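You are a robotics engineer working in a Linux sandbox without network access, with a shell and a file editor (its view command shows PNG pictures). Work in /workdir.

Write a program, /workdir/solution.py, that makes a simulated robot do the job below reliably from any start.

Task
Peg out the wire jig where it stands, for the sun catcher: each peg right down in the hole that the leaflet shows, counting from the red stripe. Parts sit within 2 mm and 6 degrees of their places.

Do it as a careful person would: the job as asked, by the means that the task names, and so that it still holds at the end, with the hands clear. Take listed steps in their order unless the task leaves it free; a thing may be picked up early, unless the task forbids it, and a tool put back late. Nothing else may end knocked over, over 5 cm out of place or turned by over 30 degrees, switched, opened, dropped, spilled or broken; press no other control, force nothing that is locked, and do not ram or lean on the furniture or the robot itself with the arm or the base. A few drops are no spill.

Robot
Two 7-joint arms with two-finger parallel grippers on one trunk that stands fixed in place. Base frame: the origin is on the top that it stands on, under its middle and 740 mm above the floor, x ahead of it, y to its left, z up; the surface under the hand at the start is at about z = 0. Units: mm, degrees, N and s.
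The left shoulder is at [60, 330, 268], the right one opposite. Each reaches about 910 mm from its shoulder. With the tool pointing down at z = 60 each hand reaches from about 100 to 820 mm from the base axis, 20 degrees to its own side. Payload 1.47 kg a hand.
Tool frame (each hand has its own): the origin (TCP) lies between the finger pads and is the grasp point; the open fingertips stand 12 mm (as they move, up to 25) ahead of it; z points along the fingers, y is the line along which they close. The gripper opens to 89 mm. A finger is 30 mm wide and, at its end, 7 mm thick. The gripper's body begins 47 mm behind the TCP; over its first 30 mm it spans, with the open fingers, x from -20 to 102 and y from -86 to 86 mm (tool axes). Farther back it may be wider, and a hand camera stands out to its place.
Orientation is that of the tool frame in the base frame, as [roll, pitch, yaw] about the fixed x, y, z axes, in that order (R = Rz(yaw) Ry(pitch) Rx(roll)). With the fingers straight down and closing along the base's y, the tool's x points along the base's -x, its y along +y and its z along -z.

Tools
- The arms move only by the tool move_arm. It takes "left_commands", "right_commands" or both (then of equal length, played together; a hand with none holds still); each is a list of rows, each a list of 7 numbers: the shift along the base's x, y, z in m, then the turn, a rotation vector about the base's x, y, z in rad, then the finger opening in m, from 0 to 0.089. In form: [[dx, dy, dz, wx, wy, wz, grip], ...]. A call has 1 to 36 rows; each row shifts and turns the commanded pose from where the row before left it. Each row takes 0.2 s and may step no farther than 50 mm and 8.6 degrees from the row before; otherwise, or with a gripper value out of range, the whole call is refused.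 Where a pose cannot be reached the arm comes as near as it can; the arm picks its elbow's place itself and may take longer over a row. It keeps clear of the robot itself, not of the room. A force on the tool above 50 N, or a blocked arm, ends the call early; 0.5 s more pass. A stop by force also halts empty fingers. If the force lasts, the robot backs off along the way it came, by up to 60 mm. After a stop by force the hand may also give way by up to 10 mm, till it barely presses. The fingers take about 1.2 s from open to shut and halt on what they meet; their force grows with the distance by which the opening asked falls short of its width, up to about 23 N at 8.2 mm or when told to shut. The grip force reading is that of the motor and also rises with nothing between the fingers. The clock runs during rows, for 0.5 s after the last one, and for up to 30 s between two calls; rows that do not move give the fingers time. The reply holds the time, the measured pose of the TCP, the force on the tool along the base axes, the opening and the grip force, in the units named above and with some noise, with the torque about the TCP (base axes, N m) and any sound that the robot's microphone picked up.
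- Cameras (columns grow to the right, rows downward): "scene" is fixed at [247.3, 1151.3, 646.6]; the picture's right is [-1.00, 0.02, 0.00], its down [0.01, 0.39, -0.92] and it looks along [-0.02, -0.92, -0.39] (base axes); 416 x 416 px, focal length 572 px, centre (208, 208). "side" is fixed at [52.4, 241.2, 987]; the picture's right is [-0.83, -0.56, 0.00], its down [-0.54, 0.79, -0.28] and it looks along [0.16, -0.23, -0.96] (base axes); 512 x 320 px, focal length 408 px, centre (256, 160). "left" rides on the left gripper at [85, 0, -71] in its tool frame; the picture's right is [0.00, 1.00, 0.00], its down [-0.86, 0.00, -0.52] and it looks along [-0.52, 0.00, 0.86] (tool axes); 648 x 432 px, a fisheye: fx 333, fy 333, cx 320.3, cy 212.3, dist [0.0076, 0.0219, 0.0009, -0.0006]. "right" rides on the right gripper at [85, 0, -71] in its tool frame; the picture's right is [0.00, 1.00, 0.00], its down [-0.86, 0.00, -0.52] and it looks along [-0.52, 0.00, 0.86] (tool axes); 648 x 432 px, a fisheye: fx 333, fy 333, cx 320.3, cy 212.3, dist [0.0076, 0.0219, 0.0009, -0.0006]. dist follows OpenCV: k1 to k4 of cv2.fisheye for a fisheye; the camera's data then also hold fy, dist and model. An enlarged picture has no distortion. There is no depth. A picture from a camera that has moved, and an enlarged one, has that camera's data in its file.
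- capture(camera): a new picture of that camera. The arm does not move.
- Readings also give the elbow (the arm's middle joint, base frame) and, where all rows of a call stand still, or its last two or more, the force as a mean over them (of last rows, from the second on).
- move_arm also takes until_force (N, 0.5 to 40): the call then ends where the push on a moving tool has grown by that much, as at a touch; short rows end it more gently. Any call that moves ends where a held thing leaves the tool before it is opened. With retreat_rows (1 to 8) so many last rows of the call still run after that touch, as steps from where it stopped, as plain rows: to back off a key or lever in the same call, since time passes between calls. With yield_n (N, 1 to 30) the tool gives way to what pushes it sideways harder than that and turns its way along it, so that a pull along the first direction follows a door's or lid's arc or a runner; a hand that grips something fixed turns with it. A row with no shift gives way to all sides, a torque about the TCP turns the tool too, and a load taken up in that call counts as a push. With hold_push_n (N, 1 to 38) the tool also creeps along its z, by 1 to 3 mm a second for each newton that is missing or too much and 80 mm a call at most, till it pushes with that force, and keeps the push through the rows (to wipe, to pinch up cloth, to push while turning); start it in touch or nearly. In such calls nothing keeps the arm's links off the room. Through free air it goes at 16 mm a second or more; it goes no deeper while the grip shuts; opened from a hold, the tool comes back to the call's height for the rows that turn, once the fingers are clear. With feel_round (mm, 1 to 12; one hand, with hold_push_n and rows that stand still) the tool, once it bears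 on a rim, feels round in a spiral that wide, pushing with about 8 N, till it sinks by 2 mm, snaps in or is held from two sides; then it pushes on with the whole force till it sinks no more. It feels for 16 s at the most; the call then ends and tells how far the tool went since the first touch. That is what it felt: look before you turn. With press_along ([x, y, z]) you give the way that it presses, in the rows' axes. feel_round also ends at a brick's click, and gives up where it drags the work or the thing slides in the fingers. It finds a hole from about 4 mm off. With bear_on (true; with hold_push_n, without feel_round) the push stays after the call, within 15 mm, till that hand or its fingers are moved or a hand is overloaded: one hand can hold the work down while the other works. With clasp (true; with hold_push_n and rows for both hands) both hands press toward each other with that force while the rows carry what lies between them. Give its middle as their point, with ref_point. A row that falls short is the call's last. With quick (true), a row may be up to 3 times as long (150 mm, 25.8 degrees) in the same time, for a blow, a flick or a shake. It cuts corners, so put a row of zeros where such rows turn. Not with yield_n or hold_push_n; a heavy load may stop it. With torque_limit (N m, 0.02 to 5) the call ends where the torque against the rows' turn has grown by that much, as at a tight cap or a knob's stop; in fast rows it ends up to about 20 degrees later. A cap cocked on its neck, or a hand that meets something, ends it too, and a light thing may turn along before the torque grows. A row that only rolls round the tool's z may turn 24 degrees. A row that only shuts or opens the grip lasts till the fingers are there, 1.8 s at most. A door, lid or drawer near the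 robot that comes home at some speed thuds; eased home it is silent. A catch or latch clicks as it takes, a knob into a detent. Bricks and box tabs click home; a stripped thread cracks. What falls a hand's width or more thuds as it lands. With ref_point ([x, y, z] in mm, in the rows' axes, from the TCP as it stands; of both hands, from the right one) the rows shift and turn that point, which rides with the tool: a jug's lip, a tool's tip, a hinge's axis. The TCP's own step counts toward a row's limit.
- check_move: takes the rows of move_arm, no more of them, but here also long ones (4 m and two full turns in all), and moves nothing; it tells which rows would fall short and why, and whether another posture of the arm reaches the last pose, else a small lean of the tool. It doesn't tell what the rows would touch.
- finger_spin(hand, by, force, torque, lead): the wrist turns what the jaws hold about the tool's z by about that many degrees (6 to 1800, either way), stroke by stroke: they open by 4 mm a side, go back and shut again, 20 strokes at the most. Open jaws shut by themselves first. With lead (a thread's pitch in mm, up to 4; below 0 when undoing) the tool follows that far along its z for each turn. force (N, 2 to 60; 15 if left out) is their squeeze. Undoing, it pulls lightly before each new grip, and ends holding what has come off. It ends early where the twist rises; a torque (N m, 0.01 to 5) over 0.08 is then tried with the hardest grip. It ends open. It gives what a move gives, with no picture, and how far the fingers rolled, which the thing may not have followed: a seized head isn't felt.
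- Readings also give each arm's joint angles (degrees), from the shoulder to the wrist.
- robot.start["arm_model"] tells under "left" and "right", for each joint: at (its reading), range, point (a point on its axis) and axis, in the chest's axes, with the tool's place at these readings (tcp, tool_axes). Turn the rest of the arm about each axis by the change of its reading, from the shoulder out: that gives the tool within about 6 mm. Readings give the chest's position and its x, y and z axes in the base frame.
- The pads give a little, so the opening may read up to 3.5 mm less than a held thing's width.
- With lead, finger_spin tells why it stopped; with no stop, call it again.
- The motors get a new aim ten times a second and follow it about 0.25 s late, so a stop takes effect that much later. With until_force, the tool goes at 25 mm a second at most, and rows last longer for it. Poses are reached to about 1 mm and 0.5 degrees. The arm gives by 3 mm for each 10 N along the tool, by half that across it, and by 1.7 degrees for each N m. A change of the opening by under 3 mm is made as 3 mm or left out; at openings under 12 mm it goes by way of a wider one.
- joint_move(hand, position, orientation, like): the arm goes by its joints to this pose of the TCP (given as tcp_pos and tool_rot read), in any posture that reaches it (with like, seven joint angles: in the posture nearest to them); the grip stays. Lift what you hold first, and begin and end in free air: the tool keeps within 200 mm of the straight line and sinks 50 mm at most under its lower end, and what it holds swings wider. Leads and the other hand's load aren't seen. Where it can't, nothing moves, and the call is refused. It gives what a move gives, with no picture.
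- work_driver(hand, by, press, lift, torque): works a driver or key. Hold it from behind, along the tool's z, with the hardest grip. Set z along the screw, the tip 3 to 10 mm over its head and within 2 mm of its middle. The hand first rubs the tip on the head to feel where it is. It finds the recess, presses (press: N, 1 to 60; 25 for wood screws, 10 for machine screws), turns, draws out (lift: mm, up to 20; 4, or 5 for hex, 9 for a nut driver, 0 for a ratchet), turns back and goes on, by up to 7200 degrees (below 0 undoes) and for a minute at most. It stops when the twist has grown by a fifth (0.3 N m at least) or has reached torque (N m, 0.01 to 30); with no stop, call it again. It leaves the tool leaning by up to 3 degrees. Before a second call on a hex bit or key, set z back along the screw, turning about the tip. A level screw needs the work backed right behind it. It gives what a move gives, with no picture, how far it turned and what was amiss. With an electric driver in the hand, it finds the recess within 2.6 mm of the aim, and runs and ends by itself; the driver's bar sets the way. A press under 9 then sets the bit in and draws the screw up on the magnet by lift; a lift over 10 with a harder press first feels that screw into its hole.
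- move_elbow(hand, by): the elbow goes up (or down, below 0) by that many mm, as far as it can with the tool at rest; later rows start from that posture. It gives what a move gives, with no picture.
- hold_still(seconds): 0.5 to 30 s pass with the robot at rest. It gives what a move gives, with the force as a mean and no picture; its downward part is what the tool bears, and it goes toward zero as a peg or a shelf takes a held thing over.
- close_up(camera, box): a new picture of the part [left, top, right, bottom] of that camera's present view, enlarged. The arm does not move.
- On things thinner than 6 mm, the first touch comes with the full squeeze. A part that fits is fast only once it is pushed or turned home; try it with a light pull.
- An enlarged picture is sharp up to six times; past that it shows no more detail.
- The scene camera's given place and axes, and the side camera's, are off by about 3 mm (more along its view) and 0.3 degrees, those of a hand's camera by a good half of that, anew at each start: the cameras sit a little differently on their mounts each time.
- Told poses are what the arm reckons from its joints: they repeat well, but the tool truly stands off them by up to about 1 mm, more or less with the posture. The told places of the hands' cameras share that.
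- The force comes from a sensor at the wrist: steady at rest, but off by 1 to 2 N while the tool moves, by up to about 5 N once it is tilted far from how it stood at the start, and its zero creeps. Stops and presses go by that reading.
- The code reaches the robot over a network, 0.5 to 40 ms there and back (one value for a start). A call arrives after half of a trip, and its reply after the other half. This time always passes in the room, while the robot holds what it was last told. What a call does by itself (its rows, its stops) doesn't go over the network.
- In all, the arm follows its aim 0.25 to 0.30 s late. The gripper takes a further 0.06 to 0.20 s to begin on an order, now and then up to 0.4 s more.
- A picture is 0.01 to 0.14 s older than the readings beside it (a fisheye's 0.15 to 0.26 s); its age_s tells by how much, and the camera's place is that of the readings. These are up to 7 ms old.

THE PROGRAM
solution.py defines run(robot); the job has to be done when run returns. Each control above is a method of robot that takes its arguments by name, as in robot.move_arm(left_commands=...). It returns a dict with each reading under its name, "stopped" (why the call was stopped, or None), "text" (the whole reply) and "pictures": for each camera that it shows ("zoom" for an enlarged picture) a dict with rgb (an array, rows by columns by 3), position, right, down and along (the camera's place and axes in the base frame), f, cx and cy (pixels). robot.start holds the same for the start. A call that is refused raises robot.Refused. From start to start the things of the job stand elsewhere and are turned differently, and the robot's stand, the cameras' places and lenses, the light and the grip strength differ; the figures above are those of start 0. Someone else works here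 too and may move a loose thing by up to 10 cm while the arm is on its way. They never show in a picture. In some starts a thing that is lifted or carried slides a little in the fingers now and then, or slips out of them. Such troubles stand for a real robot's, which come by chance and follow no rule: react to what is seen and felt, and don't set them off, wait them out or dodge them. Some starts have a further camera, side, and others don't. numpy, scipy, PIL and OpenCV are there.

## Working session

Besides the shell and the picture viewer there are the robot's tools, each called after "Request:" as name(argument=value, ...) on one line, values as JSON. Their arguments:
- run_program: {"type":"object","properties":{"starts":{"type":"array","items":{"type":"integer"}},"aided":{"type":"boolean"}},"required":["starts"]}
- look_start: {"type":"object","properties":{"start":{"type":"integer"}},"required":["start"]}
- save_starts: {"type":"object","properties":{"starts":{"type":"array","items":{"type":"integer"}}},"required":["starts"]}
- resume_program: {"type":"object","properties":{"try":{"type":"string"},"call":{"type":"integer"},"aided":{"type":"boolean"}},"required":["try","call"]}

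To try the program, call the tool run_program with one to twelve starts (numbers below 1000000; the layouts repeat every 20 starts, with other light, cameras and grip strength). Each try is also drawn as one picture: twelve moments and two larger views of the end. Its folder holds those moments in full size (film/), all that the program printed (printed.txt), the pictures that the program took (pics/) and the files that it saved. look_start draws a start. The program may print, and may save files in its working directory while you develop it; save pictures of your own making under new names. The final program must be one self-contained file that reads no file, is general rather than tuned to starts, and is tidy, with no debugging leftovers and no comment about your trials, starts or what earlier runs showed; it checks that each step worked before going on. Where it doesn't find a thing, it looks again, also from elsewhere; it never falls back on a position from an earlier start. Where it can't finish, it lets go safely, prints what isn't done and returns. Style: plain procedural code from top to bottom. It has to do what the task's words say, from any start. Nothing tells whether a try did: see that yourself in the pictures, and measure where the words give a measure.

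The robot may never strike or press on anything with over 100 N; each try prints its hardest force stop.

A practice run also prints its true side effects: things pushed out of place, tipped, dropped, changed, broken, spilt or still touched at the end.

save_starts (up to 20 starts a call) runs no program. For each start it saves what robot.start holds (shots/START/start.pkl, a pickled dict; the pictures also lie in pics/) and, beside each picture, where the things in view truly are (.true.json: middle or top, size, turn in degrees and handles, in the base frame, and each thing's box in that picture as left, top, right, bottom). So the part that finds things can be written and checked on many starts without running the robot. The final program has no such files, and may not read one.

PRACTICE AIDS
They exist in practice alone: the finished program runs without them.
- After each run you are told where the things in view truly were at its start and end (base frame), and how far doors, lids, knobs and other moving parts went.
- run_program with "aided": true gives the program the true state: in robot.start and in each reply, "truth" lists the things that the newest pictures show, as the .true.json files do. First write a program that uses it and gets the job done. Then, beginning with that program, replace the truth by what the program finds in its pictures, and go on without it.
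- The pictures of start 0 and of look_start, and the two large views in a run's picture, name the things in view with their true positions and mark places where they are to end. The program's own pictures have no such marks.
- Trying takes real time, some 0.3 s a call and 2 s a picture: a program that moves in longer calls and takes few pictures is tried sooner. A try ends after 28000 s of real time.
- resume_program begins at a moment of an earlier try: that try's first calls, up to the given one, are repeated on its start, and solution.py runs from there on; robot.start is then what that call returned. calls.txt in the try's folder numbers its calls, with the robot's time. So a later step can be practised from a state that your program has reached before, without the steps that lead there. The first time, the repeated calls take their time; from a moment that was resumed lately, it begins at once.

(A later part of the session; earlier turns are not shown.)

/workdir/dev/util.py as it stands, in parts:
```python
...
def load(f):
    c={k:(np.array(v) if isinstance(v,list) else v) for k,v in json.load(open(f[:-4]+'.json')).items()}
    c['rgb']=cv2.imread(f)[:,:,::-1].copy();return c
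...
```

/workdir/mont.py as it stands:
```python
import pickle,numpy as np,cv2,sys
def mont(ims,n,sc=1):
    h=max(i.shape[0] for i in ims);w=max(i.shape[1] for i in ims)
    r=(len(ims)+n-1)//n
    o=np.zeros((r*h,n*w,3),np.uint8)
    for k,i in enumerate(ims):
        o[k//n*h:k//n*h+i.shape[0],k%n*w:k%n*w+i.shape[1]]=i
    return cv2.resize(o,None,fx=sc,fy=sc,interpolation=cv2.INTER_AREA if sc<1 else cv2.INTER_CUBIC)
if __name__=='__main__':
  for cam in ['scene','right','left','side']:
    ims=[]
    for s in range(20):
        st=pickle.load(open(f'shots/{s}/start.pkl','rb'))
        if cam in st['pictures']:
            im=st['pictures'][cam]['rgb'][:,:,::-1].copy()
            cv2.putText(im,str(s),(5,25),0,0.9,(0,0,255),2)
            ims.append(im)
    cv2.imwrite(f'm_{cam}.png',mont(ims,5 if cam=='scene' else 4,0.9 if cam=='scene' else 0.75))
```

View /workdir/start0/pics/000_scene.png

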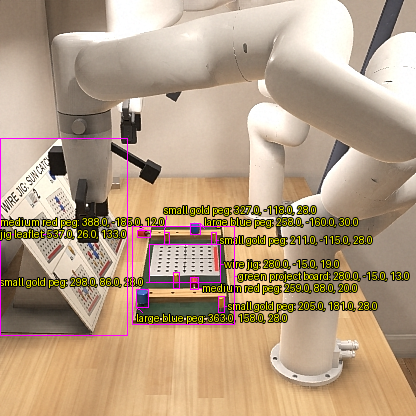

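View /workdir/m_right.png

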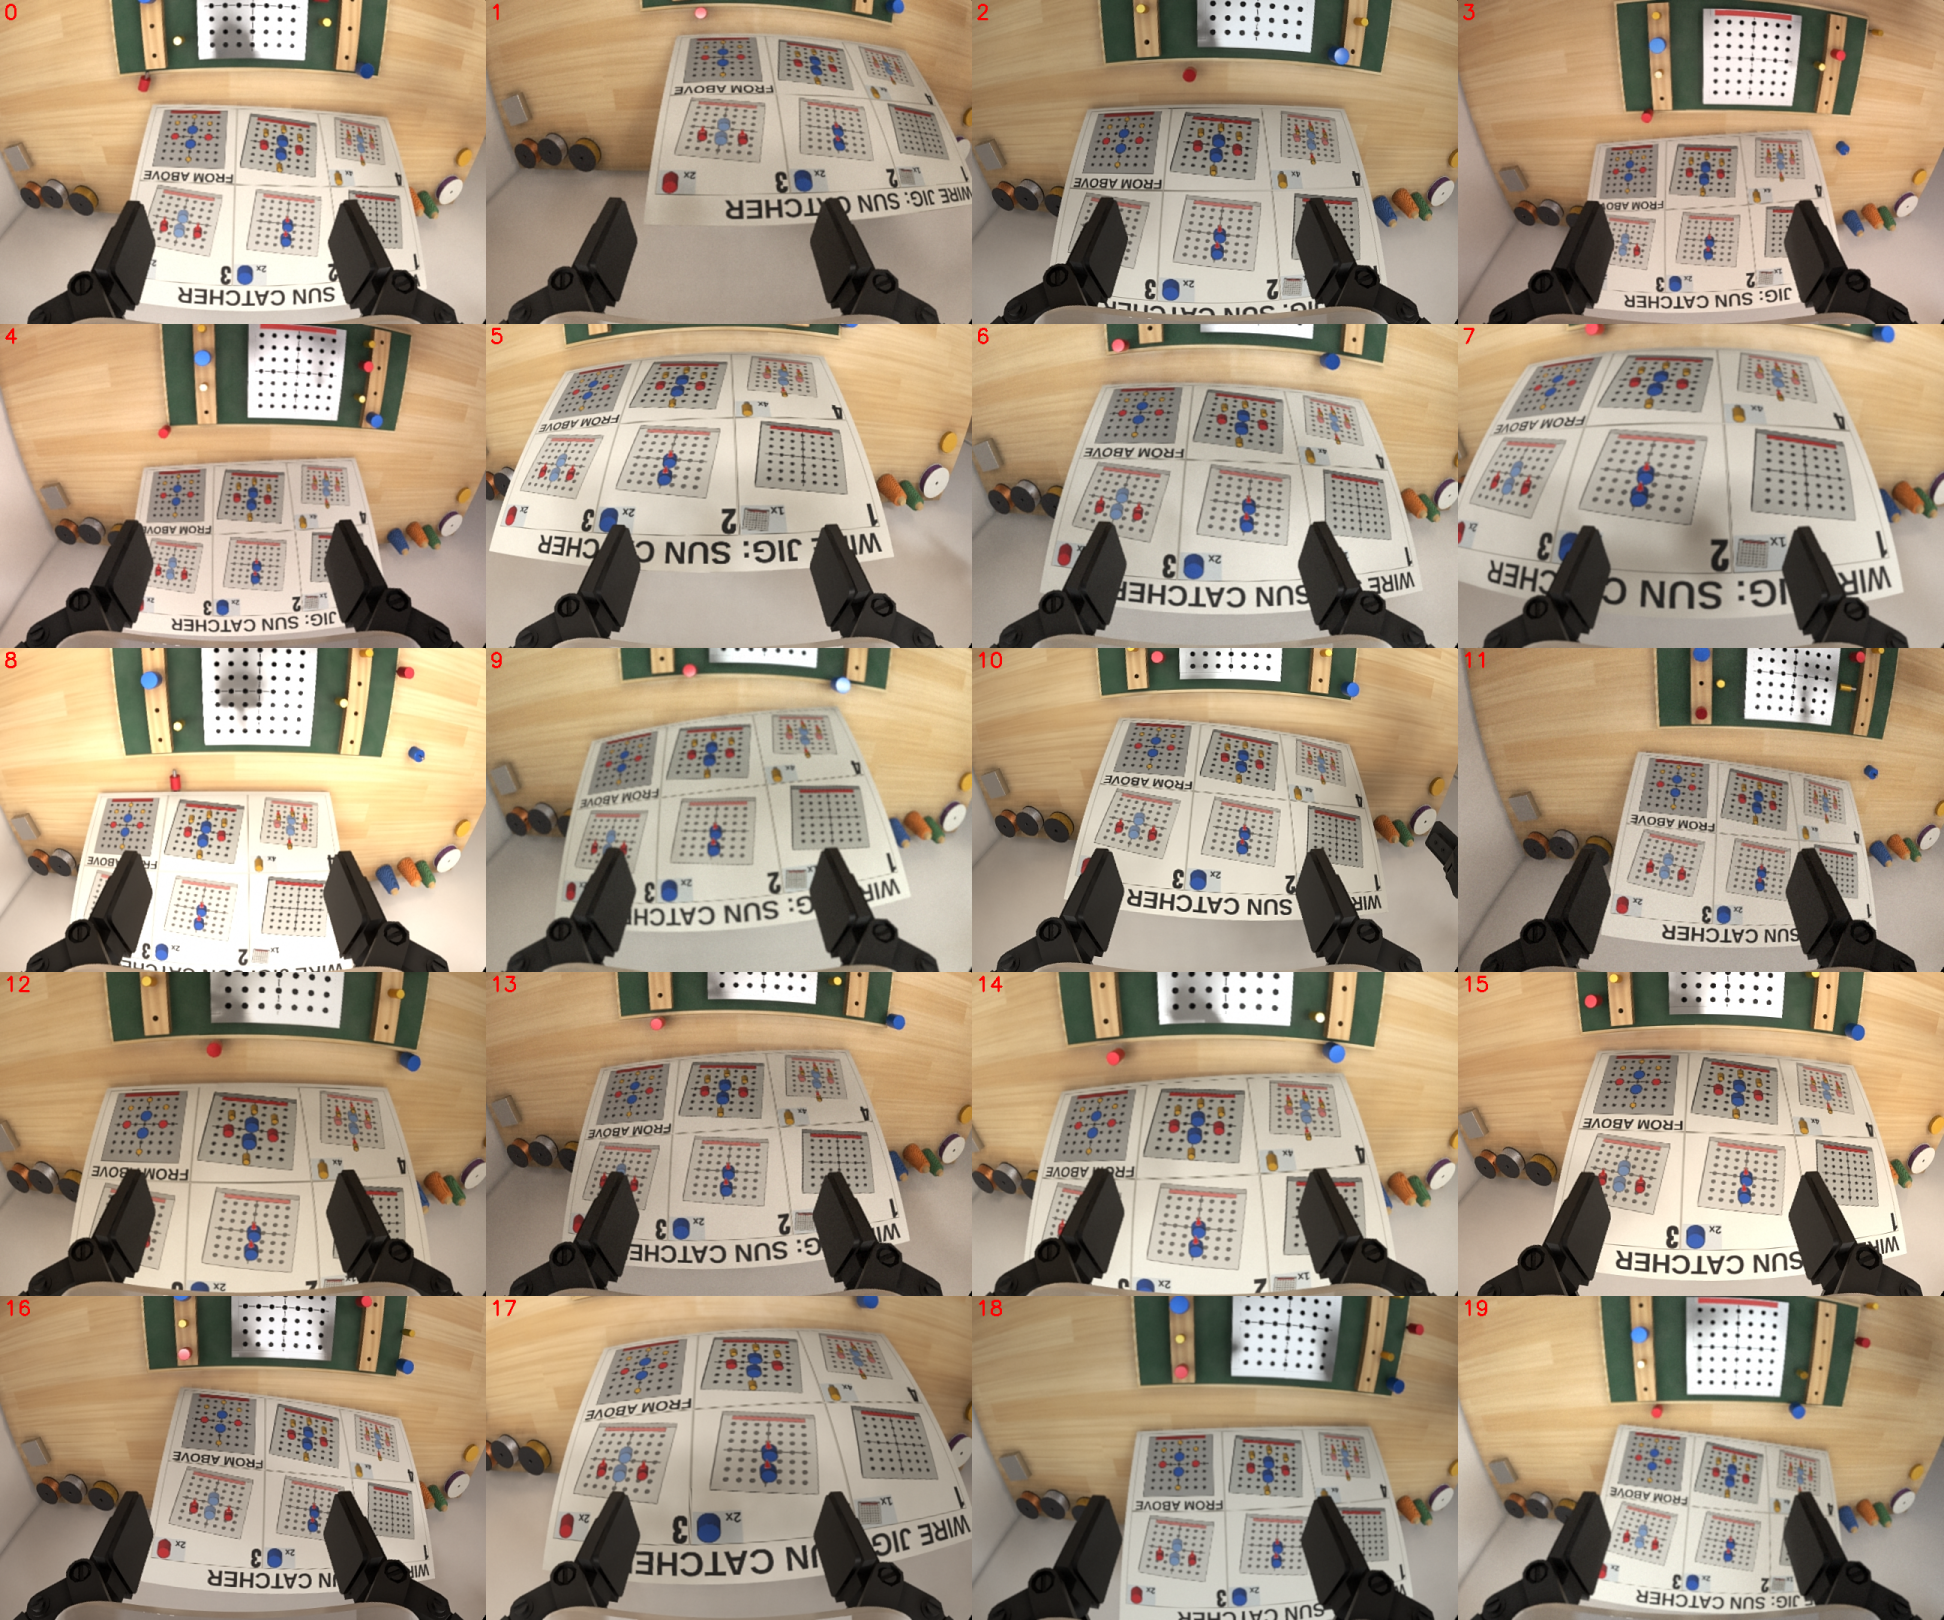

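```bash
cd /workdir && cat > dev/data.py <<'E'
import pickle,glob,cv2,numpy as np,sys
sys.path.insert(0,'/workdir')
from mont import mont
def sets():
    out={}
    for f in ['runs/006_start0/data.pkl']+sorted(glob.glob('/workdir/runs/007_start*/data.pkl')):
        f=f if f.startswith('/') else '/workdir/'+f
        L=pickle.load(open(f,'rb'))
        for e in L:
            e['pic']['rgb']=cv2.imdecode(e['pic']['rgb'],1)
        out[int(f.split('start')[1].split('/')[0])]=L
    return dict(sorted(out.items()))
def save(ims,n,sc=1,name='/workdir/v.png'):
    cv2.imwrite(name,mont([np.ascontiguousarray(i[:,:,::-1]) if i.ndim==3 else cv2.cvtColor(i,cv2.COLOR_GRAY2BGR) for i in ims],n,sc))
E
python - <<'E'
import sys;sys.path.insert(0,'dev')
from data import *
D=sets()
for s,L in D.items(): print(s,[ (t,sum(e['tag']==t for e in L)) for t in ('lookout','calib','calibzoom','survey','leaf','peg')])
ims=[]
for s in (1,8,11):
    for e in D[s]:
        if e['tag'] in('lookout','survey') or (e['tag']=='calib' and e['hand']=='right'): ims.append(e['pic']['rgb'])
save(ims,3,0.9)
print(D[1][0]['truth'][:3])
E
```

```text
0 [('lookout', 1), ('calib', 6), ('calibzoom', 4), ('survey', 2), ('leaf', 1), ('peg', 16)]
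1 [('lookout', 1), ('calib', 6), ('calibzoom', 6), ('survey', 2), ('leaf', 1), ('peg', 16)]
2 [('lookout', 1), ('calib', 6), ('calibzoom', 0), ('survey', 2), ('leaf', 1), ('peg', 16)]
3 [('lookout', 1), ('calib', 6), ('calibzoom', 0), ('survey', 2), ('leaf', 1), ('peg', 16)]
5 [('lookout', 1), ('calib', 6), ('calibzoom', 0), ('survey', 2), ('leaf', 1), ('peg', 16)]
7 [('lookout', 1), ('calib', 6), ('calibzoom', 0), ('survey', 2), ('leaf', 1), ('peg', 16)]
8 [('lookout', 1), ('calib', 6), ('calibzoom', 0), ('survey', 2), ('leaf', 1), ('peg', 16)]
9 [('lookout', 1), ('calib', 6), ('calibzoom', 0), ('survey', 2), ('leaf', 1), ('peg', 16)]
11 [('lookout', 1), ('calib', 6), ('calibzoom', 0), ('survey', 2), ('leaf', 1), ('peg', 16)]
12 [('lookout', 1), ('calib', 6), ('calibzoom', 0), ('survey', 2), ('leaf', 1), ('peg', 16)]
14 [('lookout', 1), ('calib', 6), ('calibzoom', 0), ('survey', 2), ('leaf', 1), ('peg', 16)]
[{'name': 'large blue peg', 'centre': [296.0, 135.0, 28.0], 'size': [24.0, 24.0, 34.0], 'yaw': -105.0, 'tilt': 0, 'foot_top_z': [11.0, 45.0]}, {'name': 'large blue peg', 'centre': [179.0, -175.0, 28.0], 'size': [24.0, 24.0, 34.0], 'yaw': 37.0, 'tilt': 0, 'foot_top_z': [11.0, 45.0]}, {'name': 'medium red peg', 'centre': [194.0, 118.0, 28.0], 'size': [18.0, 18.0, 34.0], 'yaw': -25.0, 'tilt': 0, 'foot_top_z': [11.0, 45.0]}]
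```

View /workdir/v.png

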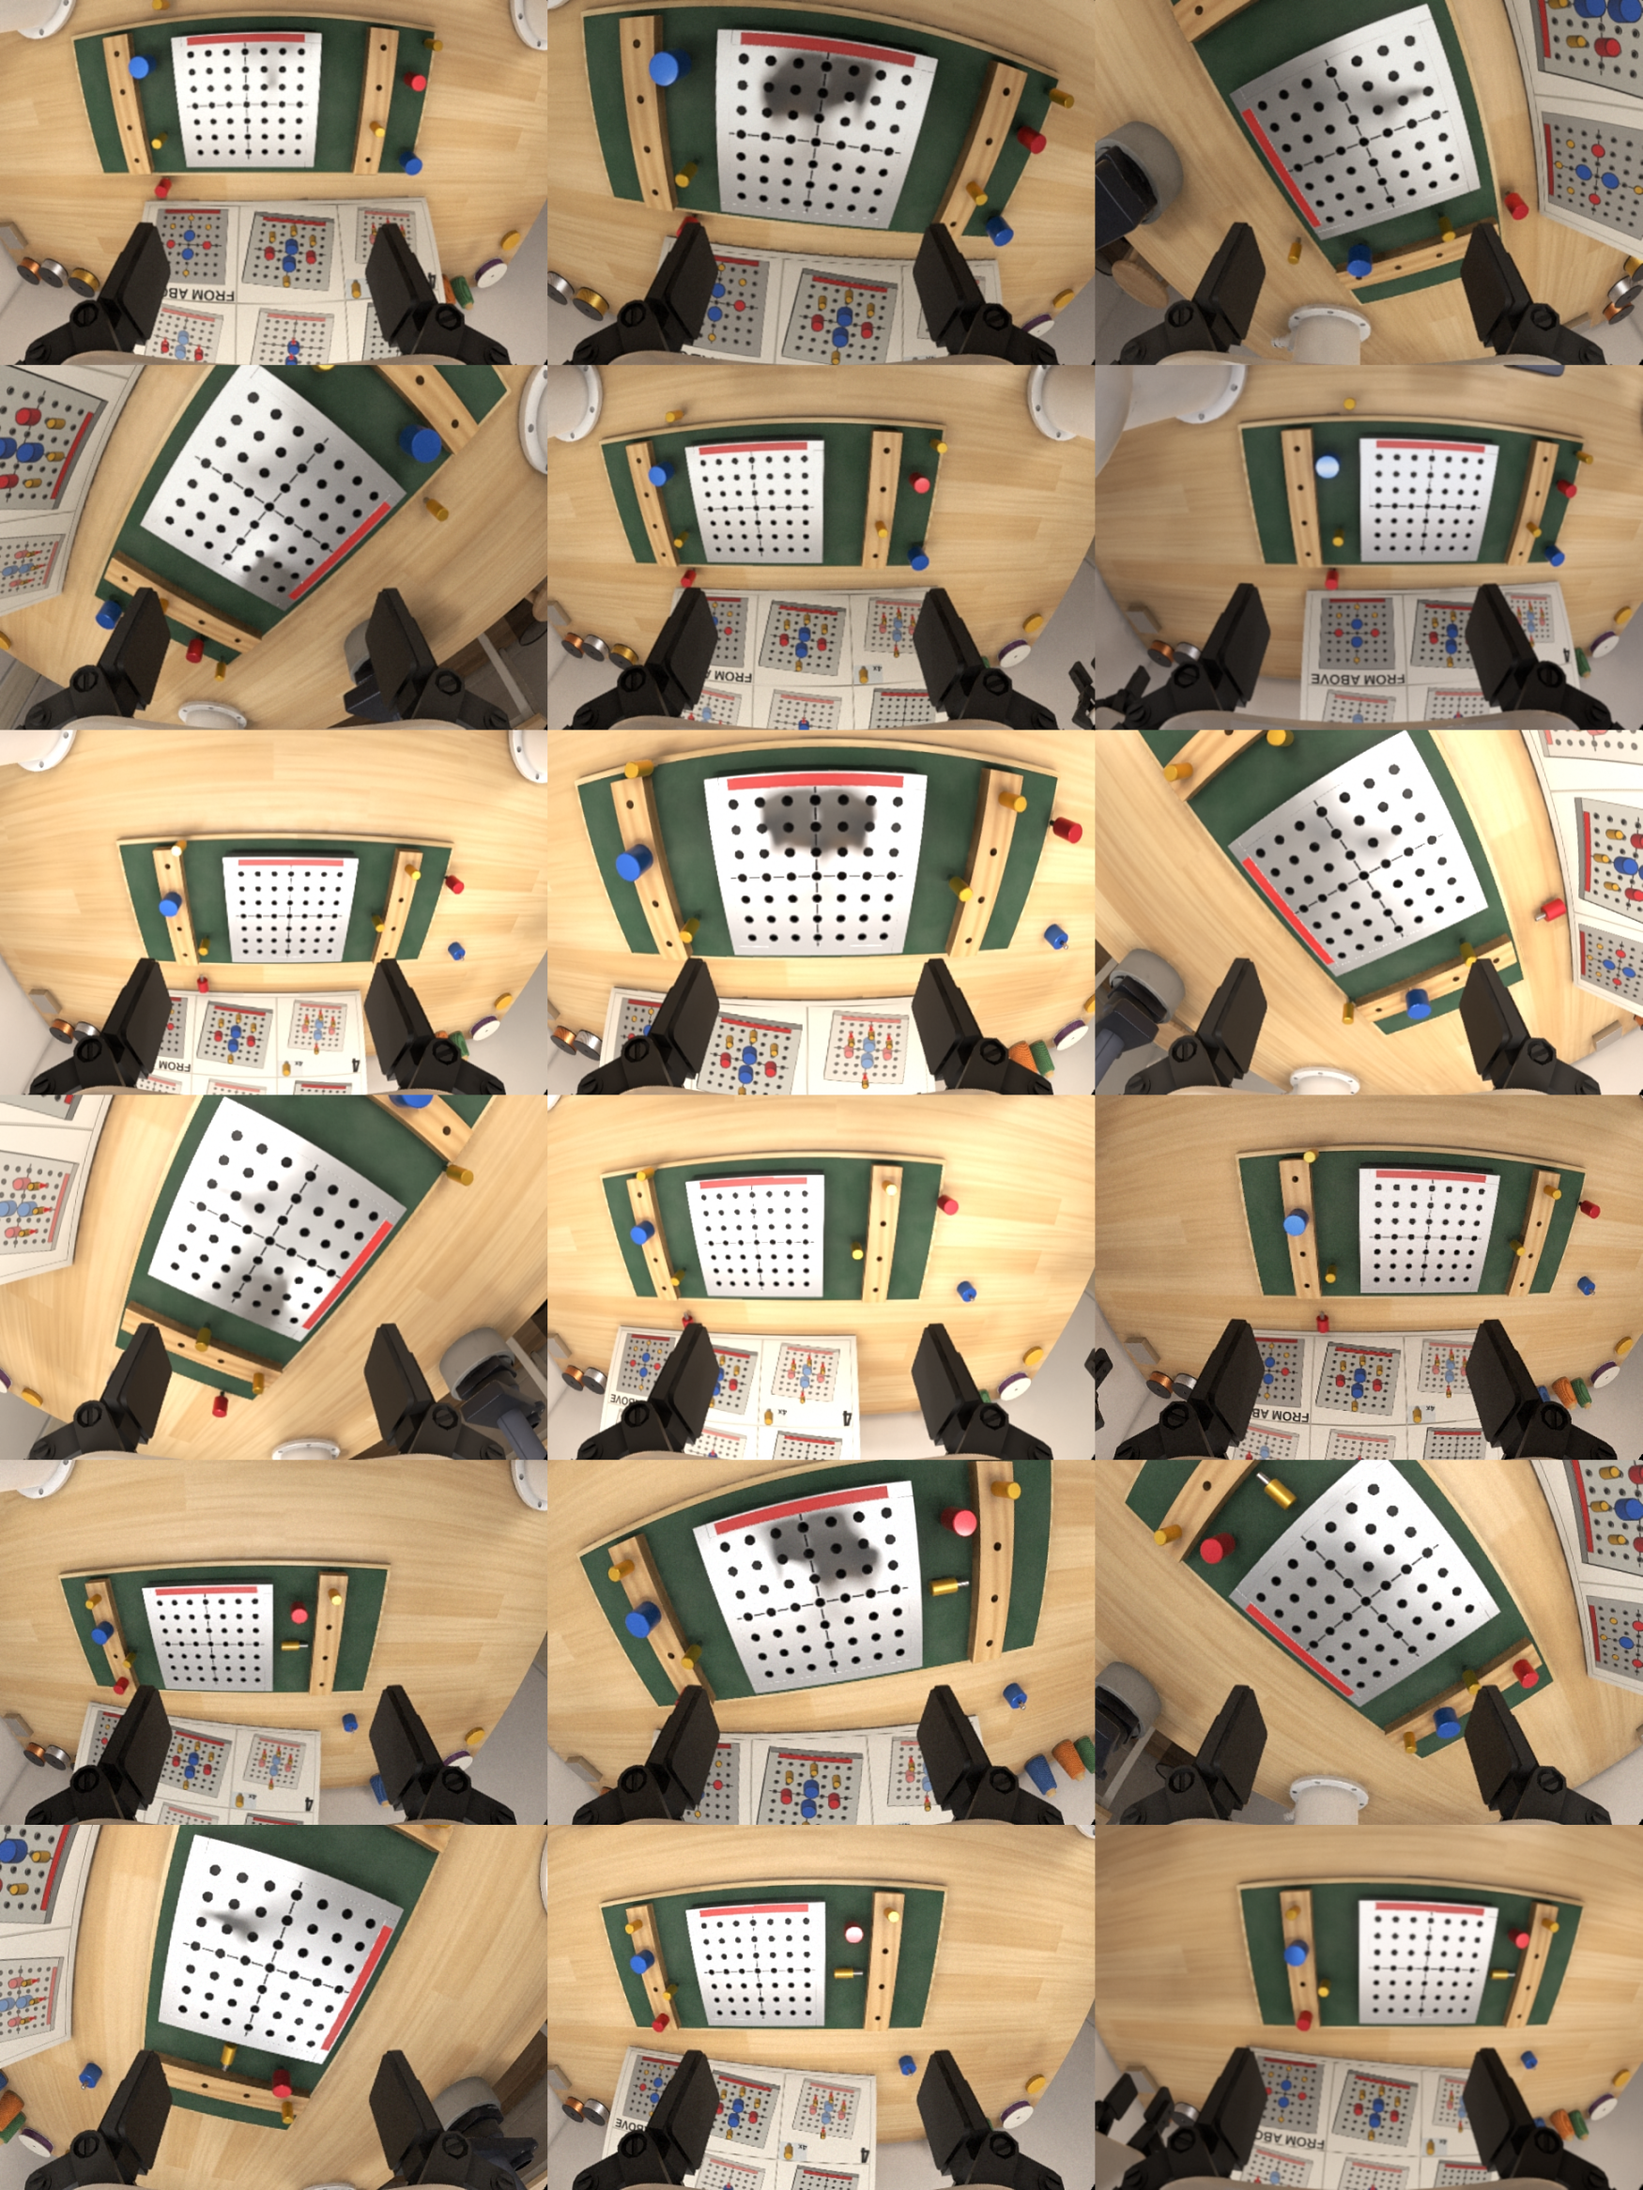

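```bash
cd /workdir && python - <<'E'
import sys;sys.path.insert(0,'dev')
from data import *
D=sets()
ims=[]
for s,L in D.items():
    if s==5: continue
    k=0
    for e in L:
        if e['tag']=='peg' and 'gold' in e['peg']['name']:
            ims.append(cv2.resize(e['pic']['rgb'],(216,216),interpolation=cv2.INTER_AREA))
save(ims,8,1)
E
```

```text
(no output)
```

View /workdir/v.png

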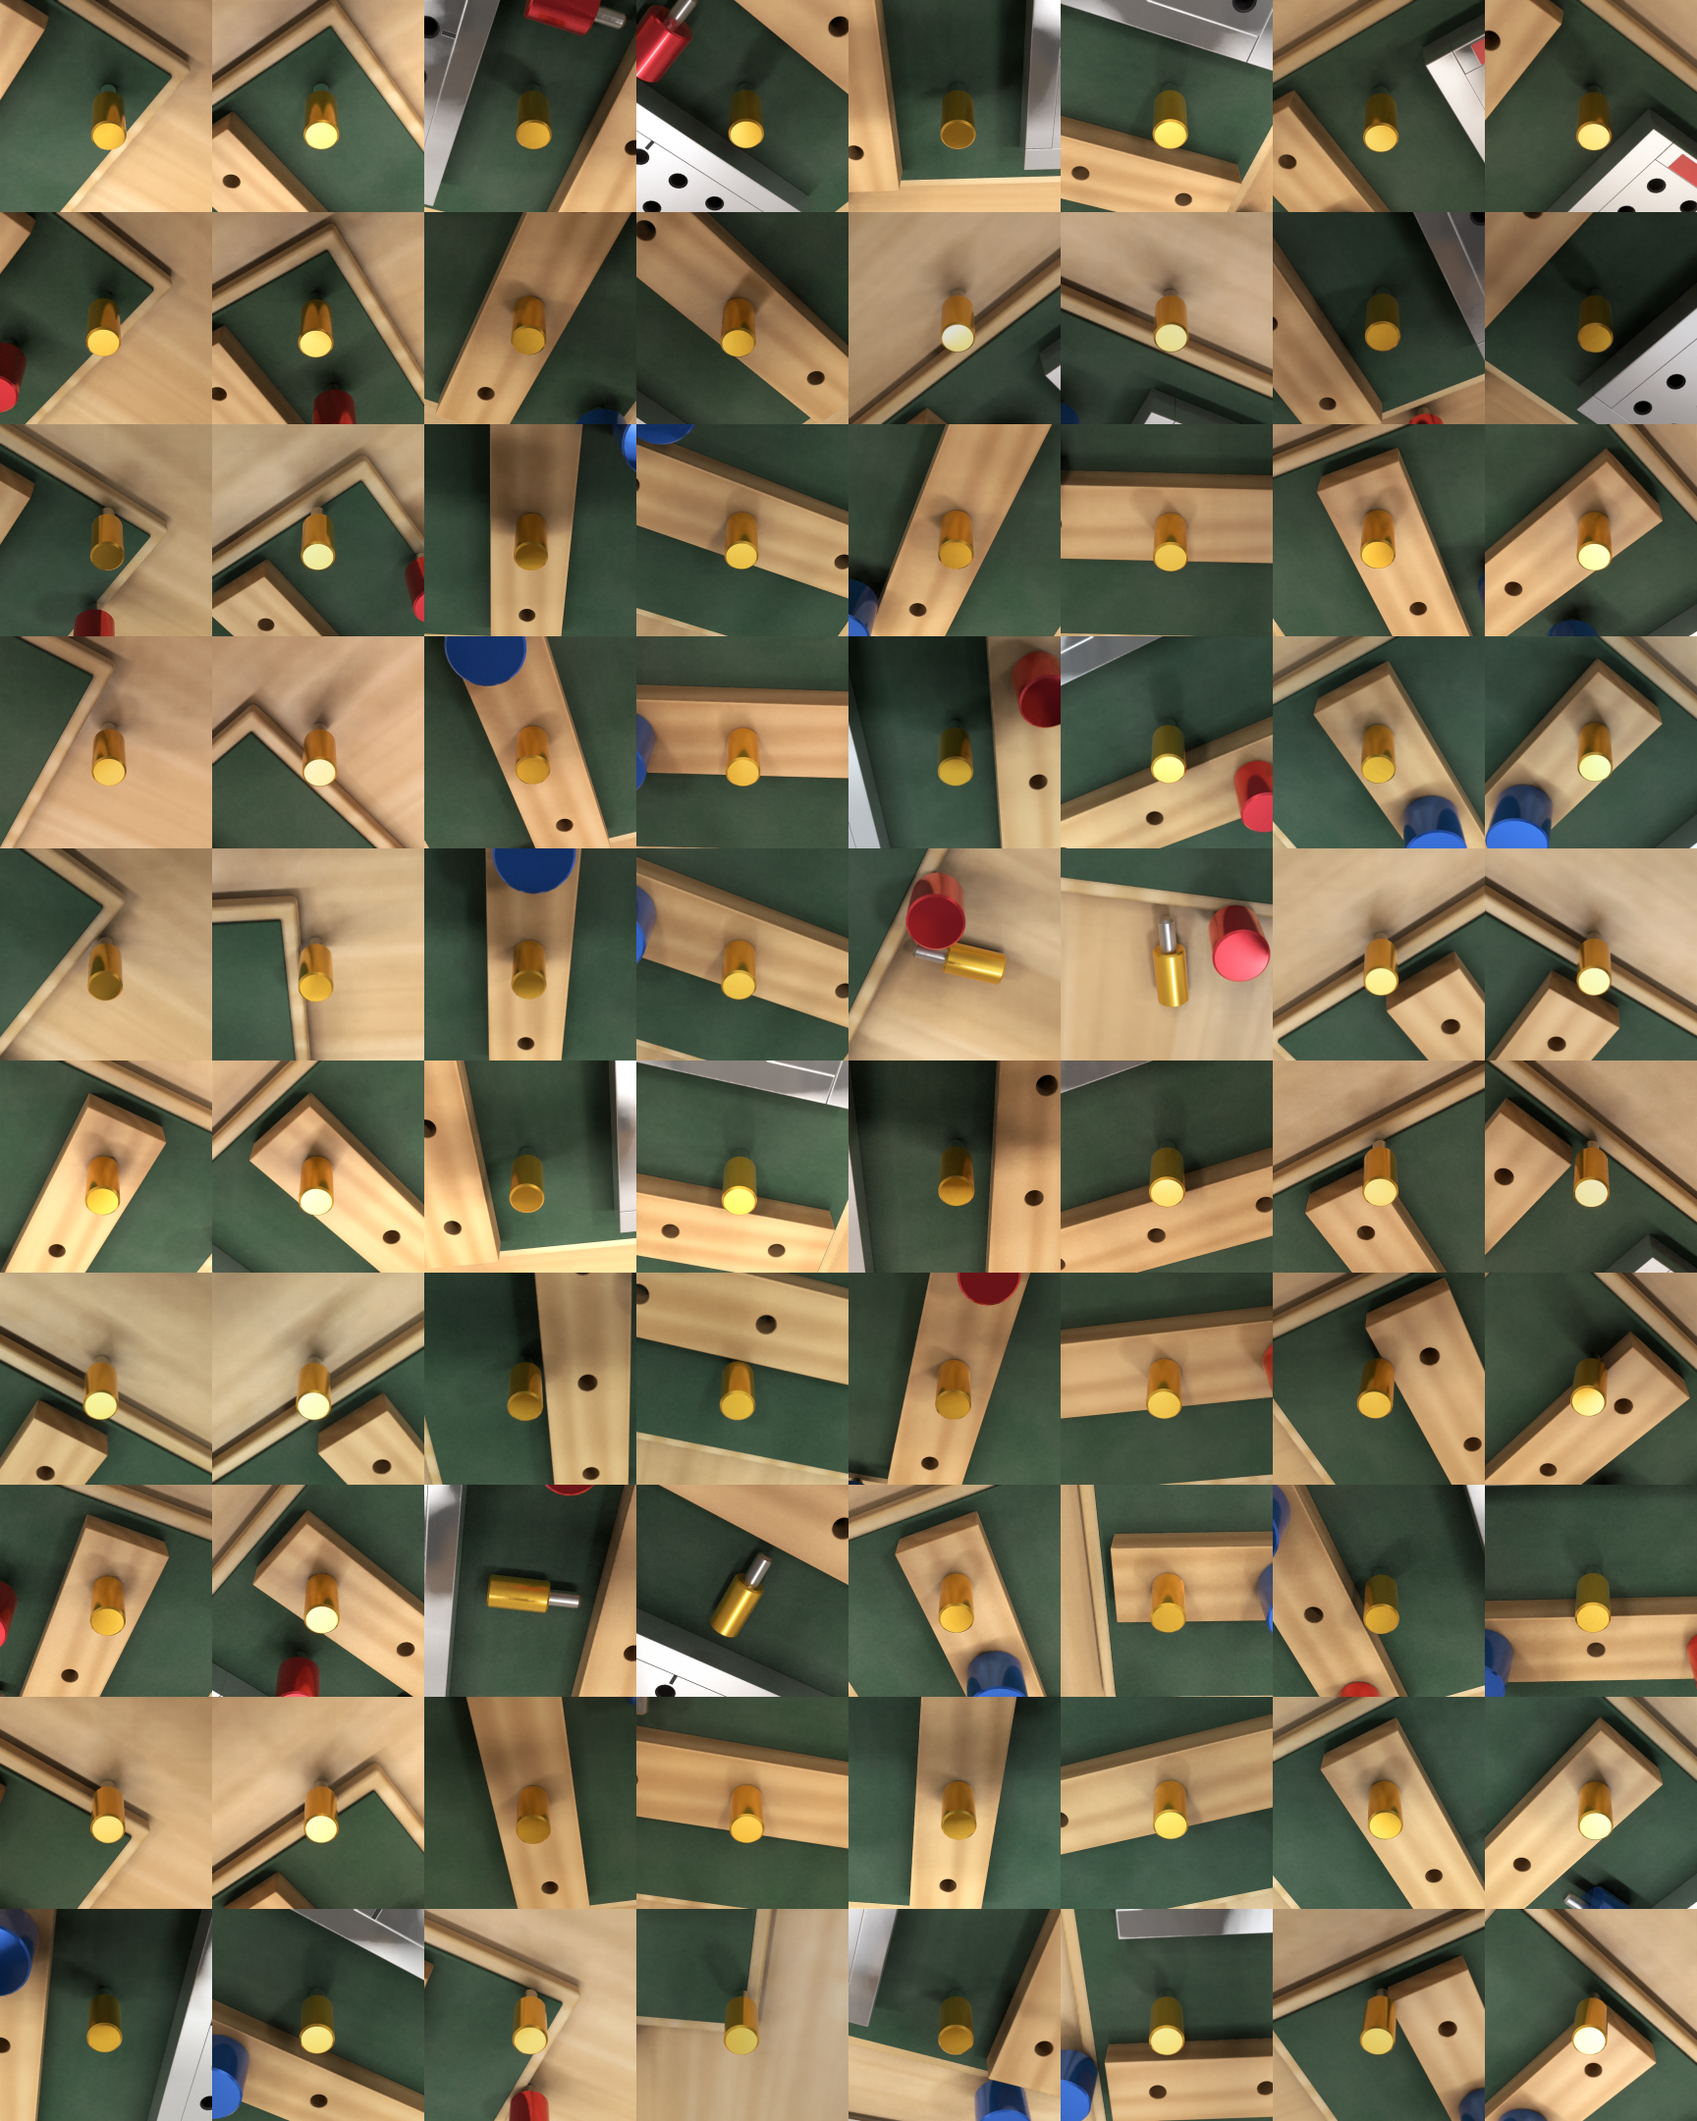

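```bash
mkdir -p /workdir/src && cd /workdir/src && cat > 00_head.py <<'E'
"""Pegs out the wire jig as its leaflet shows. Units: mm, degrees, N; base frame unless noted."""
import itertools

import cv2
import numpy as np
from scipy import ndimage
from scipy.optimize import least_squares
from scipy.spatial import cKDTree
from scipy.spatial.transform import Rotation

# The kit. A peg is a dict: colour, centre (of its head) and axis (from the head to the pin).
RADIUS = {'blue': 12.0, 'red': 9.0, 'gold': 6.0}    # of the heads, in the order of the leaflet's steps
HEAD, PIN, PIN_RADIUS = 22.0, 12.0, 3.0
PITCH, HOLE_RADIUS, JIG_TOP = 19.0, 3.5, 27.0
NODES = np.array(list(itertools.product(range(-3, 4), repeat=2)), float)   # away from the stripe, leftward
BLOCKS = [(0, 100, 220, 11.0), (0, 77, 77, JIG_TOP),     # board, jig and rails: offset to the left,
          (145, 91, 15, 25.0), (-145, 91, 15, 25.0)]     # half depth, half width, top
LEAN, LEAFLET_WIDTH, LEAFLET_HEIGHT = 27.0, 420.0, 297.0

# The robot.
SIDE = {'left': 1, 'right': -1}
OTHER = {'left': 'right', 'right': 'left'}
WIDE = 89.0
X, Y, UP = np.eye(3)

state = {}      # the newest readings
mounts = {}     # per hand: the measured error of its camera's told place and axes
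scene = {}      # what has been seen: jig, leaflet, loose and seated pegs


class Trouble(Exception):
    """A step did not work."""


# ---------------------------------------------------------------- geometry

def unit(v):
    return v / np.linalg.norm(v, axis=-1, keepdims=True)


def turn(vector):
    return cv2.Rodrigues(np.array(vector, float))[0]


def rotvec(matrix):
    return Rotation.from_matrix(matrix).as_rotvec()


def heading(degrees):
    return np.array([np.cos(np.radians(degrees)), np.sin(np.radians(degrees)), 0.0])


def bearing(v):
    return np.degrees(np.arctan2(v[1], v[0]))


def angle_between(a, b):
    return np.degrees(np.arccos(np.clip(unit(a) @ unit(b), -1, 1)))


def frame(z, x):
    """Axes, as columns, with this z and with x as near to the given one as can be."""
    z = unit(z)
    x = unit(x - z * (x @ z))
    return np.column_stack([x, np.cross(z, x), z])


def at_height(point, z):
    return np.array([point[0], point[1], z], float)


def grid(xs, ys):
    return np.stack(np.meshgrid(xs, ys, indexing='ij'), -1)

E
cat > 10_camera.py <<'E'

# ---------------------------------------------------------------- cameras

def camera_pose(view, mount=None):
    """The place and the axes (rows: right, down, along) of the camera that took a view."""
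    mount = mounts[view['hand']] if mount is None else mount
    axes = np.array([view['right'], view['down'], view['along']])
    return view['position'] + mount[:3] @ axes, turn(np.radians(mount[3:])) @ axes


def project(view, points, mount=None):
    """The pixels (column, row) at which points lie in a view."""
    origin, axes = camera_pose(view, mount)
    local = (points - origin) @ axes.T
    if 'dist' in view:
        off_axis = np.maximum(np.linalg.norm(local[..., :2], axis=-1), 1e-9)
        theta = np.arctan2(off_axis, local[..., 2])
        scale = theta * np.polyval([*view['dist'][::-1], 1], np.minimum(theta, 1.4) ** 2) / off_axis
    else:
        scale = 1 / np.maximum(local[..., 2], 1)
    return local[..., :2] * scale[..., None] * [view['f'], view.get('fy', view['f'])] + principal_point(view)


def principal_point(view):
    return np.array([view['cx'], view['cy']]) - 0.5


def sight_line(view, pixel):
    """The camera's place and the direction in which it sees a pixel."""
    origin, axes = camera_pose(view)
    flat = (pixel - principal_point(view)) / [view['f'], view.get('fy', view['f'])]
    if 'dist' in view:
        theta = bent = max(np.linalg.norm(flat), 1e-9)
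        for _ in range(6):
            theta = bent / np.polyval([*view['dist'][::-1], 1], theta ** 2)
        flat = flat * np.tan(theta) / bent
    return origin, unit(np.append(flat, 1) @ axes)


def sample(image, pixels):
    """An image's values at an array (rows by columns by 2) of pixels; zero outside it."""
    return cv2.remap(image, pixels.astype(np.float32), None, cv2.INTER_LINEAR)


def in_picture(view, pixels, margin=2):
    size = np.array(view['rgb'].shape[1::-1])
    return np.all((pixels >= margin) & (pixels <= size - 1 - margin), axis=-1)


def log_colours(view, blur):
    return np.log(cv2.GaussianBlur(view['rgb'].astype(np.float32), (0, 0), blur) + 8)

E
cat > 20_jig.py <<'E'

# ---------------------------------------------------------------- the jig

def dark_dots(view, origin, plane, half, radius, contrast):
    """The middles of the round dark spots on a plane (two axes, as rows), in the plane's own axes."""
    grey = log_colours(view, 0.6).mean(axis=2)
    step = radius / 4
    spots = grid(np.arange(-half[0], half[0], step), np.arange(-half[1], half[1], step))
    flat = ndimage.gaussian_filter(sample(grey, project(view, origin + spots @ plane)), 1.2)
    around = [np.roll(flat, np.rint(7 * heading(a)[:2]).astype(int), (0, 1)) for a in np.arange(22.5, 360, 45)]
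    depth = np.min(around, axis=0) - flat
    peaks = spots[(depth > contrast) & (depth == ndimage.maximum_filter(depth, 9))]
    ways = np.array([heading(a)[:2] for a in np.arange(7.5, 360, 15)])
    radii = radius * np.linspace(0.4, 1.6, 25)
    dots = []
    for dot in peaks:
        for _ in range(2):
            spokes = sample(np.exp(grey), project(view, origin + (dot + ways[:, None] * radii[:, None]) @ plane))
            rise = np.maximum(np.diff(spokes, axis=1), 0) ** 3 + 1e-9
            rim = rise @ (radii[1:] + radii[:-1]) / 2 / rise.sum(axis=1)
            shift = 2 * rim @ ways / len(ways)
            dot = dot + shift
        if np.std(rim - ways @ shift) < 0.1 * radius:
            dots.append(dot)
    return np.reshape(dots, (-1, 2))


def lattices(dots, pitches):
    """Each 7 by 7 lattice among dots, the fullest first: its nodes' count, its middle and its two steps."""
    found = []
    tree = cKDTree(dots)
    for seed in dots if len(dots) > 20 else []:
        way = dots[tree.query(seed, 2)[1][1]] - seed
        if not pitches[0] < np.linalg.norm(way) < pitches[1]:
            continue
        layout = np.array([seed, way, [-way[1], way[0]]])
        for reach in (1.5, 2.5, 4.5, 6.5):
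            exact = (dots - layout[0]) @ np.linalg.pinv(layout[1:])
            nodes = np.rint(exact)
            on = (np.abs(exact - nodes).max(axis=1) < 0.15) & (np.abs(nodes).max(axis=1) < reach)
            layout = np.linalg.lstsq(np.column_stack([np.ones(on.sum()), nodes[on]]), dots[on], rcond=None)[0]
        counts = [np.sum(np.abs(nodes[on] - middle).max(axis=1) <= 3) for middle in NODES]
        found.append((max(counts), layout[0] + NODES[np.argmax(counts)] @ layout[1:], layout[1:]))
    return sorted(found, key=lambda lattice: -lattice[0])


def count_from_stripe(view, middle, steps):
    """A lattice's two steps in space, turned so that the first leads away from its red stripe; or None."""
    colours = log_colours(view, 0.6)
    redness = colours[..., 0] - colours[..., 1:].max(axis=2)
    turned = [np.linalg.matrix_power(np.array([[0, 1], [-1, 0]]), k) @ steps for k in range(4)]
    stripe = grid([-3.75], np.linspace(-2.8, 2.8, 15))
    scores = [np.median(sample(redness, project(view, middle + stripe @ way))) for way in turned]
    return turned[np.argmax(scores)] if max(scores) > 0.25 else None


def jig_point(offsets, jig=None):
    """Points of the jig's top from their offsets: away from the stripe and to the left."""
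    x, y, yaw, top = scene['jig'] if jig is None else jig
    return np.array([x, y, top]) + offsets @ np.array([heading(yaw), heading(yaw + 90)])


def search_jig(view):
    """The jig's pose (x, y, yaw, top), if its holes and its stripe show in this view."""
    origin, plane = at_height(view['position'], JIG_TOP), np.array([X, Y])
    for count, middle, steps in lattices(dark_dots(view, origin, plane, (320, 320), HOLE_RADIUS, 0.3), (17, 21)):
        middle, steps = origin + middle @ plane, steps @ plane
        if count >= 30 and np.abs(np.linalg.svd(steps)[1] - PITCH).max() < 0.6:
            steps = count_from_stripe(view, middle, steps)
            if steps is not None:
                return np.array([middle[0], middle[1], bearing(steps[0]), JIG_TOP])
    return None


def holes_in(view, jig):
    """The holes that show near where this pose of the jig puts them: their offsets and their pixels."""
    origin, plane = jig_point(np.zeros(2), jig), np.array([heading(jig[2]), heading(jig[2] + 90)])
    dots = dark_dots(view, origin, plane, (74, 74), HOLE_RADIUS, 0.25)
    offsets = np.clip(np.rint(dots / PITCH), -3, 3) * PITCH
    near = np.linalg.norm(dots - offsets, axis=1) < 6
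    return offsets[near], project(view, origin + dots[near] @ plane)


def hole_errors(view, holes, jig, mount=None):
    """How far off the holes are seen, in about mm."""
    points = jig_point(holes[0], jig)
    scale = np.linalg.norm(points - view['position'], axis=1, keepdims=True) / view['f']
    return ((project(view, points, mount) - holes[1]) * scale).ravel()


def fit_mount(views, jig):
    """The camera's mount error and the jig's pose that explain a hand's views of the jig best."""
    holes = [holes_in(view, jig) for view in views]
    if sum(len(offsets) >= 20 for offsets, _ in holes) < 3:
        return None

    def errors(p):
        seen = [hole_errors(view, found, np.append(p[6:], JIG_TOP), p[:6]) for view, found in zip(views, holes)]
        return np.concatenate([*seen, 0.1 * p[:3], 0.6 * p[3:6]])

    best = least_squares(errors, np.append(np.zeros(6), jig[:3]), loss='soft_l1', f_scale=0.3).x
    return best[:6], np.append(best[6:], JIG_TOP)


def track_jig(view, jig):
    """The jig's pose, measured anew near the given one; None if too few holes show there."""
    holes = holes_in(view, jig)
    if len(holes[0]) < 10:
        return None
    fit = least_squares(lambda p: hole_errors(view, holes, p), jig, loss='soft_l1', f_scale=0.3)
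    return fit.x if np.median(np.abs(fit.fun)) < 0.3 and abs(fit.x[3] - JIG_TOP) < 4 else None

E
cat > ../dev/lib.py <<'E'
import glob,sys
sys.path.insert(0,'/workdir/dev')
def source(upto='99'):
    return ''.join(open(f).read() for f in sorted(glob.glob('/workdir/src/[0-9]*.py')) if f.split('/')[-1][:2]<=upto)
open('/tmp/libsrc.py','w').write(source())
exec(compile(source(),'/tmp/libsrc.py','exec'),globals())
np.set_printoptions(precision=2,suppress=True,linewidth=200)
from data import sets,save
def views(L,tag,hand=None):
    out=[]
    for e in L:
        if e['tag']==tag and hand in(None,e['hand']): out.append(dict(e['pic'],hand=e['hand'],entry=e))
    return out
def truth_of(L,name): 
    return [t for e in L for t in e['truth'] if name in t['name']][0]
E
cd /workdir && cat > dev/t_jig.py <<'E'
from lib import *
import time,pickle
D=sets();M={}
for s,L in D.items():
    mounts.update(left=np.zeros(6),right=np.zeros(6))
    t0=time.time();J=search_jig(views(L,'lookout')[0]);T=truth_of(L,'wire jig')['centre']
    print(s,'lookout',J,T,'%.2fs'%(time.time()-t0))
    for h in SIDE:
        V=views(L,'calib',h);r=fit_mount(V,J)
        if r is None: print('  fail',h);continue
        mounts[h]=r[0]
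        print('  ',h,r[0],r[1],[len(holes_in(v,J)[0]) for v in V],'rms',[round(float(np.std(hole_errors(v,holes_in(v,J),r[1]))),2) for v in V])
        print('        survey',[track_jig(v,J) for v in views(L,'survey',h)],'zoom',[track_jig(v,J) for v in views(L,'calibzoom',h)])
    M[s]=(dict(mounts),J if r is None else r[1])
pickle.dump(M,open('dev/mounts.pkl','wb'))
E
python dev/t_jig.py
```

```text
0 lookout [279.37 -13.7    0.1   27.  ] [280.0, -15.0, 19.0] 0.20s
   left [-0.66 -1.83 -0.05  0.12  0.02 -0.03] [279.73 -15.46   0.02  27.  ] [49, 49, 49] rms [0.07, 0.06, 0.05]
        survey [array([279.7 , -15.71,   0.05,  27.43])] zoom [array([279.8 , -15.24,   0.06,  27.29]), array([279.52, -15.36,   0.03,  27.14])]
   right [-2.47 -0.13  1.55  0.12 -0.19 -0.14] [280.28 -14.98   0.1   27.  ] [49, 49, 49] rms [0.06, 0.08, 0.06]
        survey [array([280.45, -15.12,   0.1 ,  27.02])] zoom [array([280.35, -14.68,   0.13,  27.35]), array([280.33, -15.18,   0.1 ,  27.33])]
1 lookout [227.63 -64.75  -0.03  27.  ] [230.0, -65.0, 19.0] 0.16s
   left [-0.66  2.32 -0.17  0.05  0.18 -0.14] [229.8  -64.96  -0.39  27.  ] [49, 49, 49] rms [0.07, 0.07, 0.05]
        survey [array([230.01, -65.52,  -0.39,  27.11])] zoom [array([229.94, -64.71,  -0.39,  27.29]), array([229.63, -64.82,  -0.37,  27.06]), array([229.78, -65.25,  -0.36,  27.36])]
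   right [0.06 0.98 1.25 0.19 0.05 0.21] [230.01 -65.25   0.11  27.  ] [49, 49, 49] rms [0.05, 0.08, 0.07]
        survey [array([230.34, -65.1 ,   0.11,  27.07])] zoom [array([230.08, -65.09,   0.12,  27.29]), array([230.24, -65.34,   0.13,  27.49]), array([229.66, -65.13,   0.11,  26.92])]
2 lookout [329.55  84.55  -0.08  27.  ] [330.0, 85.0, 19.0] 0.14s
   left [ 0.46 -0.33  0.15  0.09  0.07  0.16] [328.91  85.05  -0.15  27.  ] [49, 49, 49] rms [0.05, 0.06, 0.07]
        survey [array([329.33,  85.54,  -0.1 ,  27.49])] zoom []
   right [-0.84  0.72 -3.15  0.01  0.04  0.02] [329.72  85.1   -0.09  27.  ] [49, 49, 49] rms [0.05, 0.06, 0.06]
        survey [array([329.91,  84.81,  -0.07,  26.89])] zoom []
3 lookout [330.   -63.25   0.23  27.  ] [330.0, -65.0, 19.0] 0.15s
   left [-1.17 -0.82 -0.61  0.09 -0.05 -0.24] [329.91 -66.25  -0.16  27.  ] [49, 49, 49] rms [0.07, 0.08, 0.09]
        survey [array([329.66, -66.74,  -0.15,  26.69])] zoom []
   right [-1.67 -0.68 -0.51  0.1  -0.03 -0.16] [329.85 -65.02   0.12  27.  ] [49, 49, 49] rms [0.06, 0.05, 0.07]
        survey [array([330.24, -64.98,   0.14,  26.79])] zoom []
5 lookout None [180.0, -15.0, 19.0] 0.71sTraceback (most recent call last):
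  File "/workdir/dev/t_jig.py", line 9, in <module>
    V=views(L,'calib',h);r=fit_mount(V,J)
                           ~~~~~~~~~^^^^^
  File "/tmp/libsrc.py", line 219, in fit_mount
    holes = [holes_in(view, jig) for view in views]
             ~~~~~~~~^^^^^^^^^^^
  File "/tmp/libsrc.py", line 203, in holes_in
    origin, plane = jig_point(np.zeros(2), jig), np.array([heading(jig[2]), heading(jig[2] + 90)])
                    ~~~~~~~~~^^^^^^^^^^^^^^^^^^
  File "/tmp/libsrc.py", line 185, in jig_point
    x, y, yaw, top = scene['jig'] if jig is None else jig
                     ~~~~~^^^^^^^
KeyError: 'jig'
```

```bash
cd /workdir && cat > dev/t_pp.py <<'E'
from lib import *
import lib
D=sets()
for a,b in ((0.5,0.5),(0,0),(0,0.5),(1,0.5)):
    lib.principal_point=lambda v:np.array([v['cx'],v['cy']])-(a if 'dist' in v else b)
    E=[];Ms=[]
    for s in (0,1,2,3,7,8,9,11,12,14):
        L=D[s];mounts.update(left=np.zeros(6),right=np.zeros(6));J=search_jig(views(L,'lookout')[0])
        for h in SIDE:
            mounts[h],J2=fit_mount(views(L,'calib',h),J);Ms.append(mounts[h])
            for v,w in zip(views(L,'calibzoom',h),views(L,'calib',h)):
                E.append(hole_errors(v,holes_in(v,J2),J2).reshape(-1,2).mean(0))
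    print(a,b,np.mean(E,0),np.std(E,0),np.mean(Ms,0),np.std(Ms,0))
save([views(D[5],'lookout')[0]['rgb'],views(D[14],'lookout')[0]['rgb']],2)
E
python dev/t_pp.py
```

```text
0.5 0.5 [-0.21 -0.23] [0.06 0.06] [-0.46  0.31  0.72  0.06  0.03 -0.05] [0.86 1.09 1.61 0.07 0.11 0.15]
0 0 [-0.4  -0.42] [0.06 0.06] [-0.35  0.37  0.71  0.13 -0.02 -0.07] [0.86 1.08 1.61 0.07 0.11 0.15]
0 0.5 [-0.55 -0.58] [0.06 0.06] [-0.35  0.37  0.71  0.13 -0.02 -0.07] [0.86 1.08 1.61 0.07 0.11 0.15]
1 0.5 [0.13 0.11] [0.06 0.06] [-0.57  0.25  0.73 -0.01  0.09 -0.02] [0.86 1.09 1.61 0.07 0.11 0.15]
```

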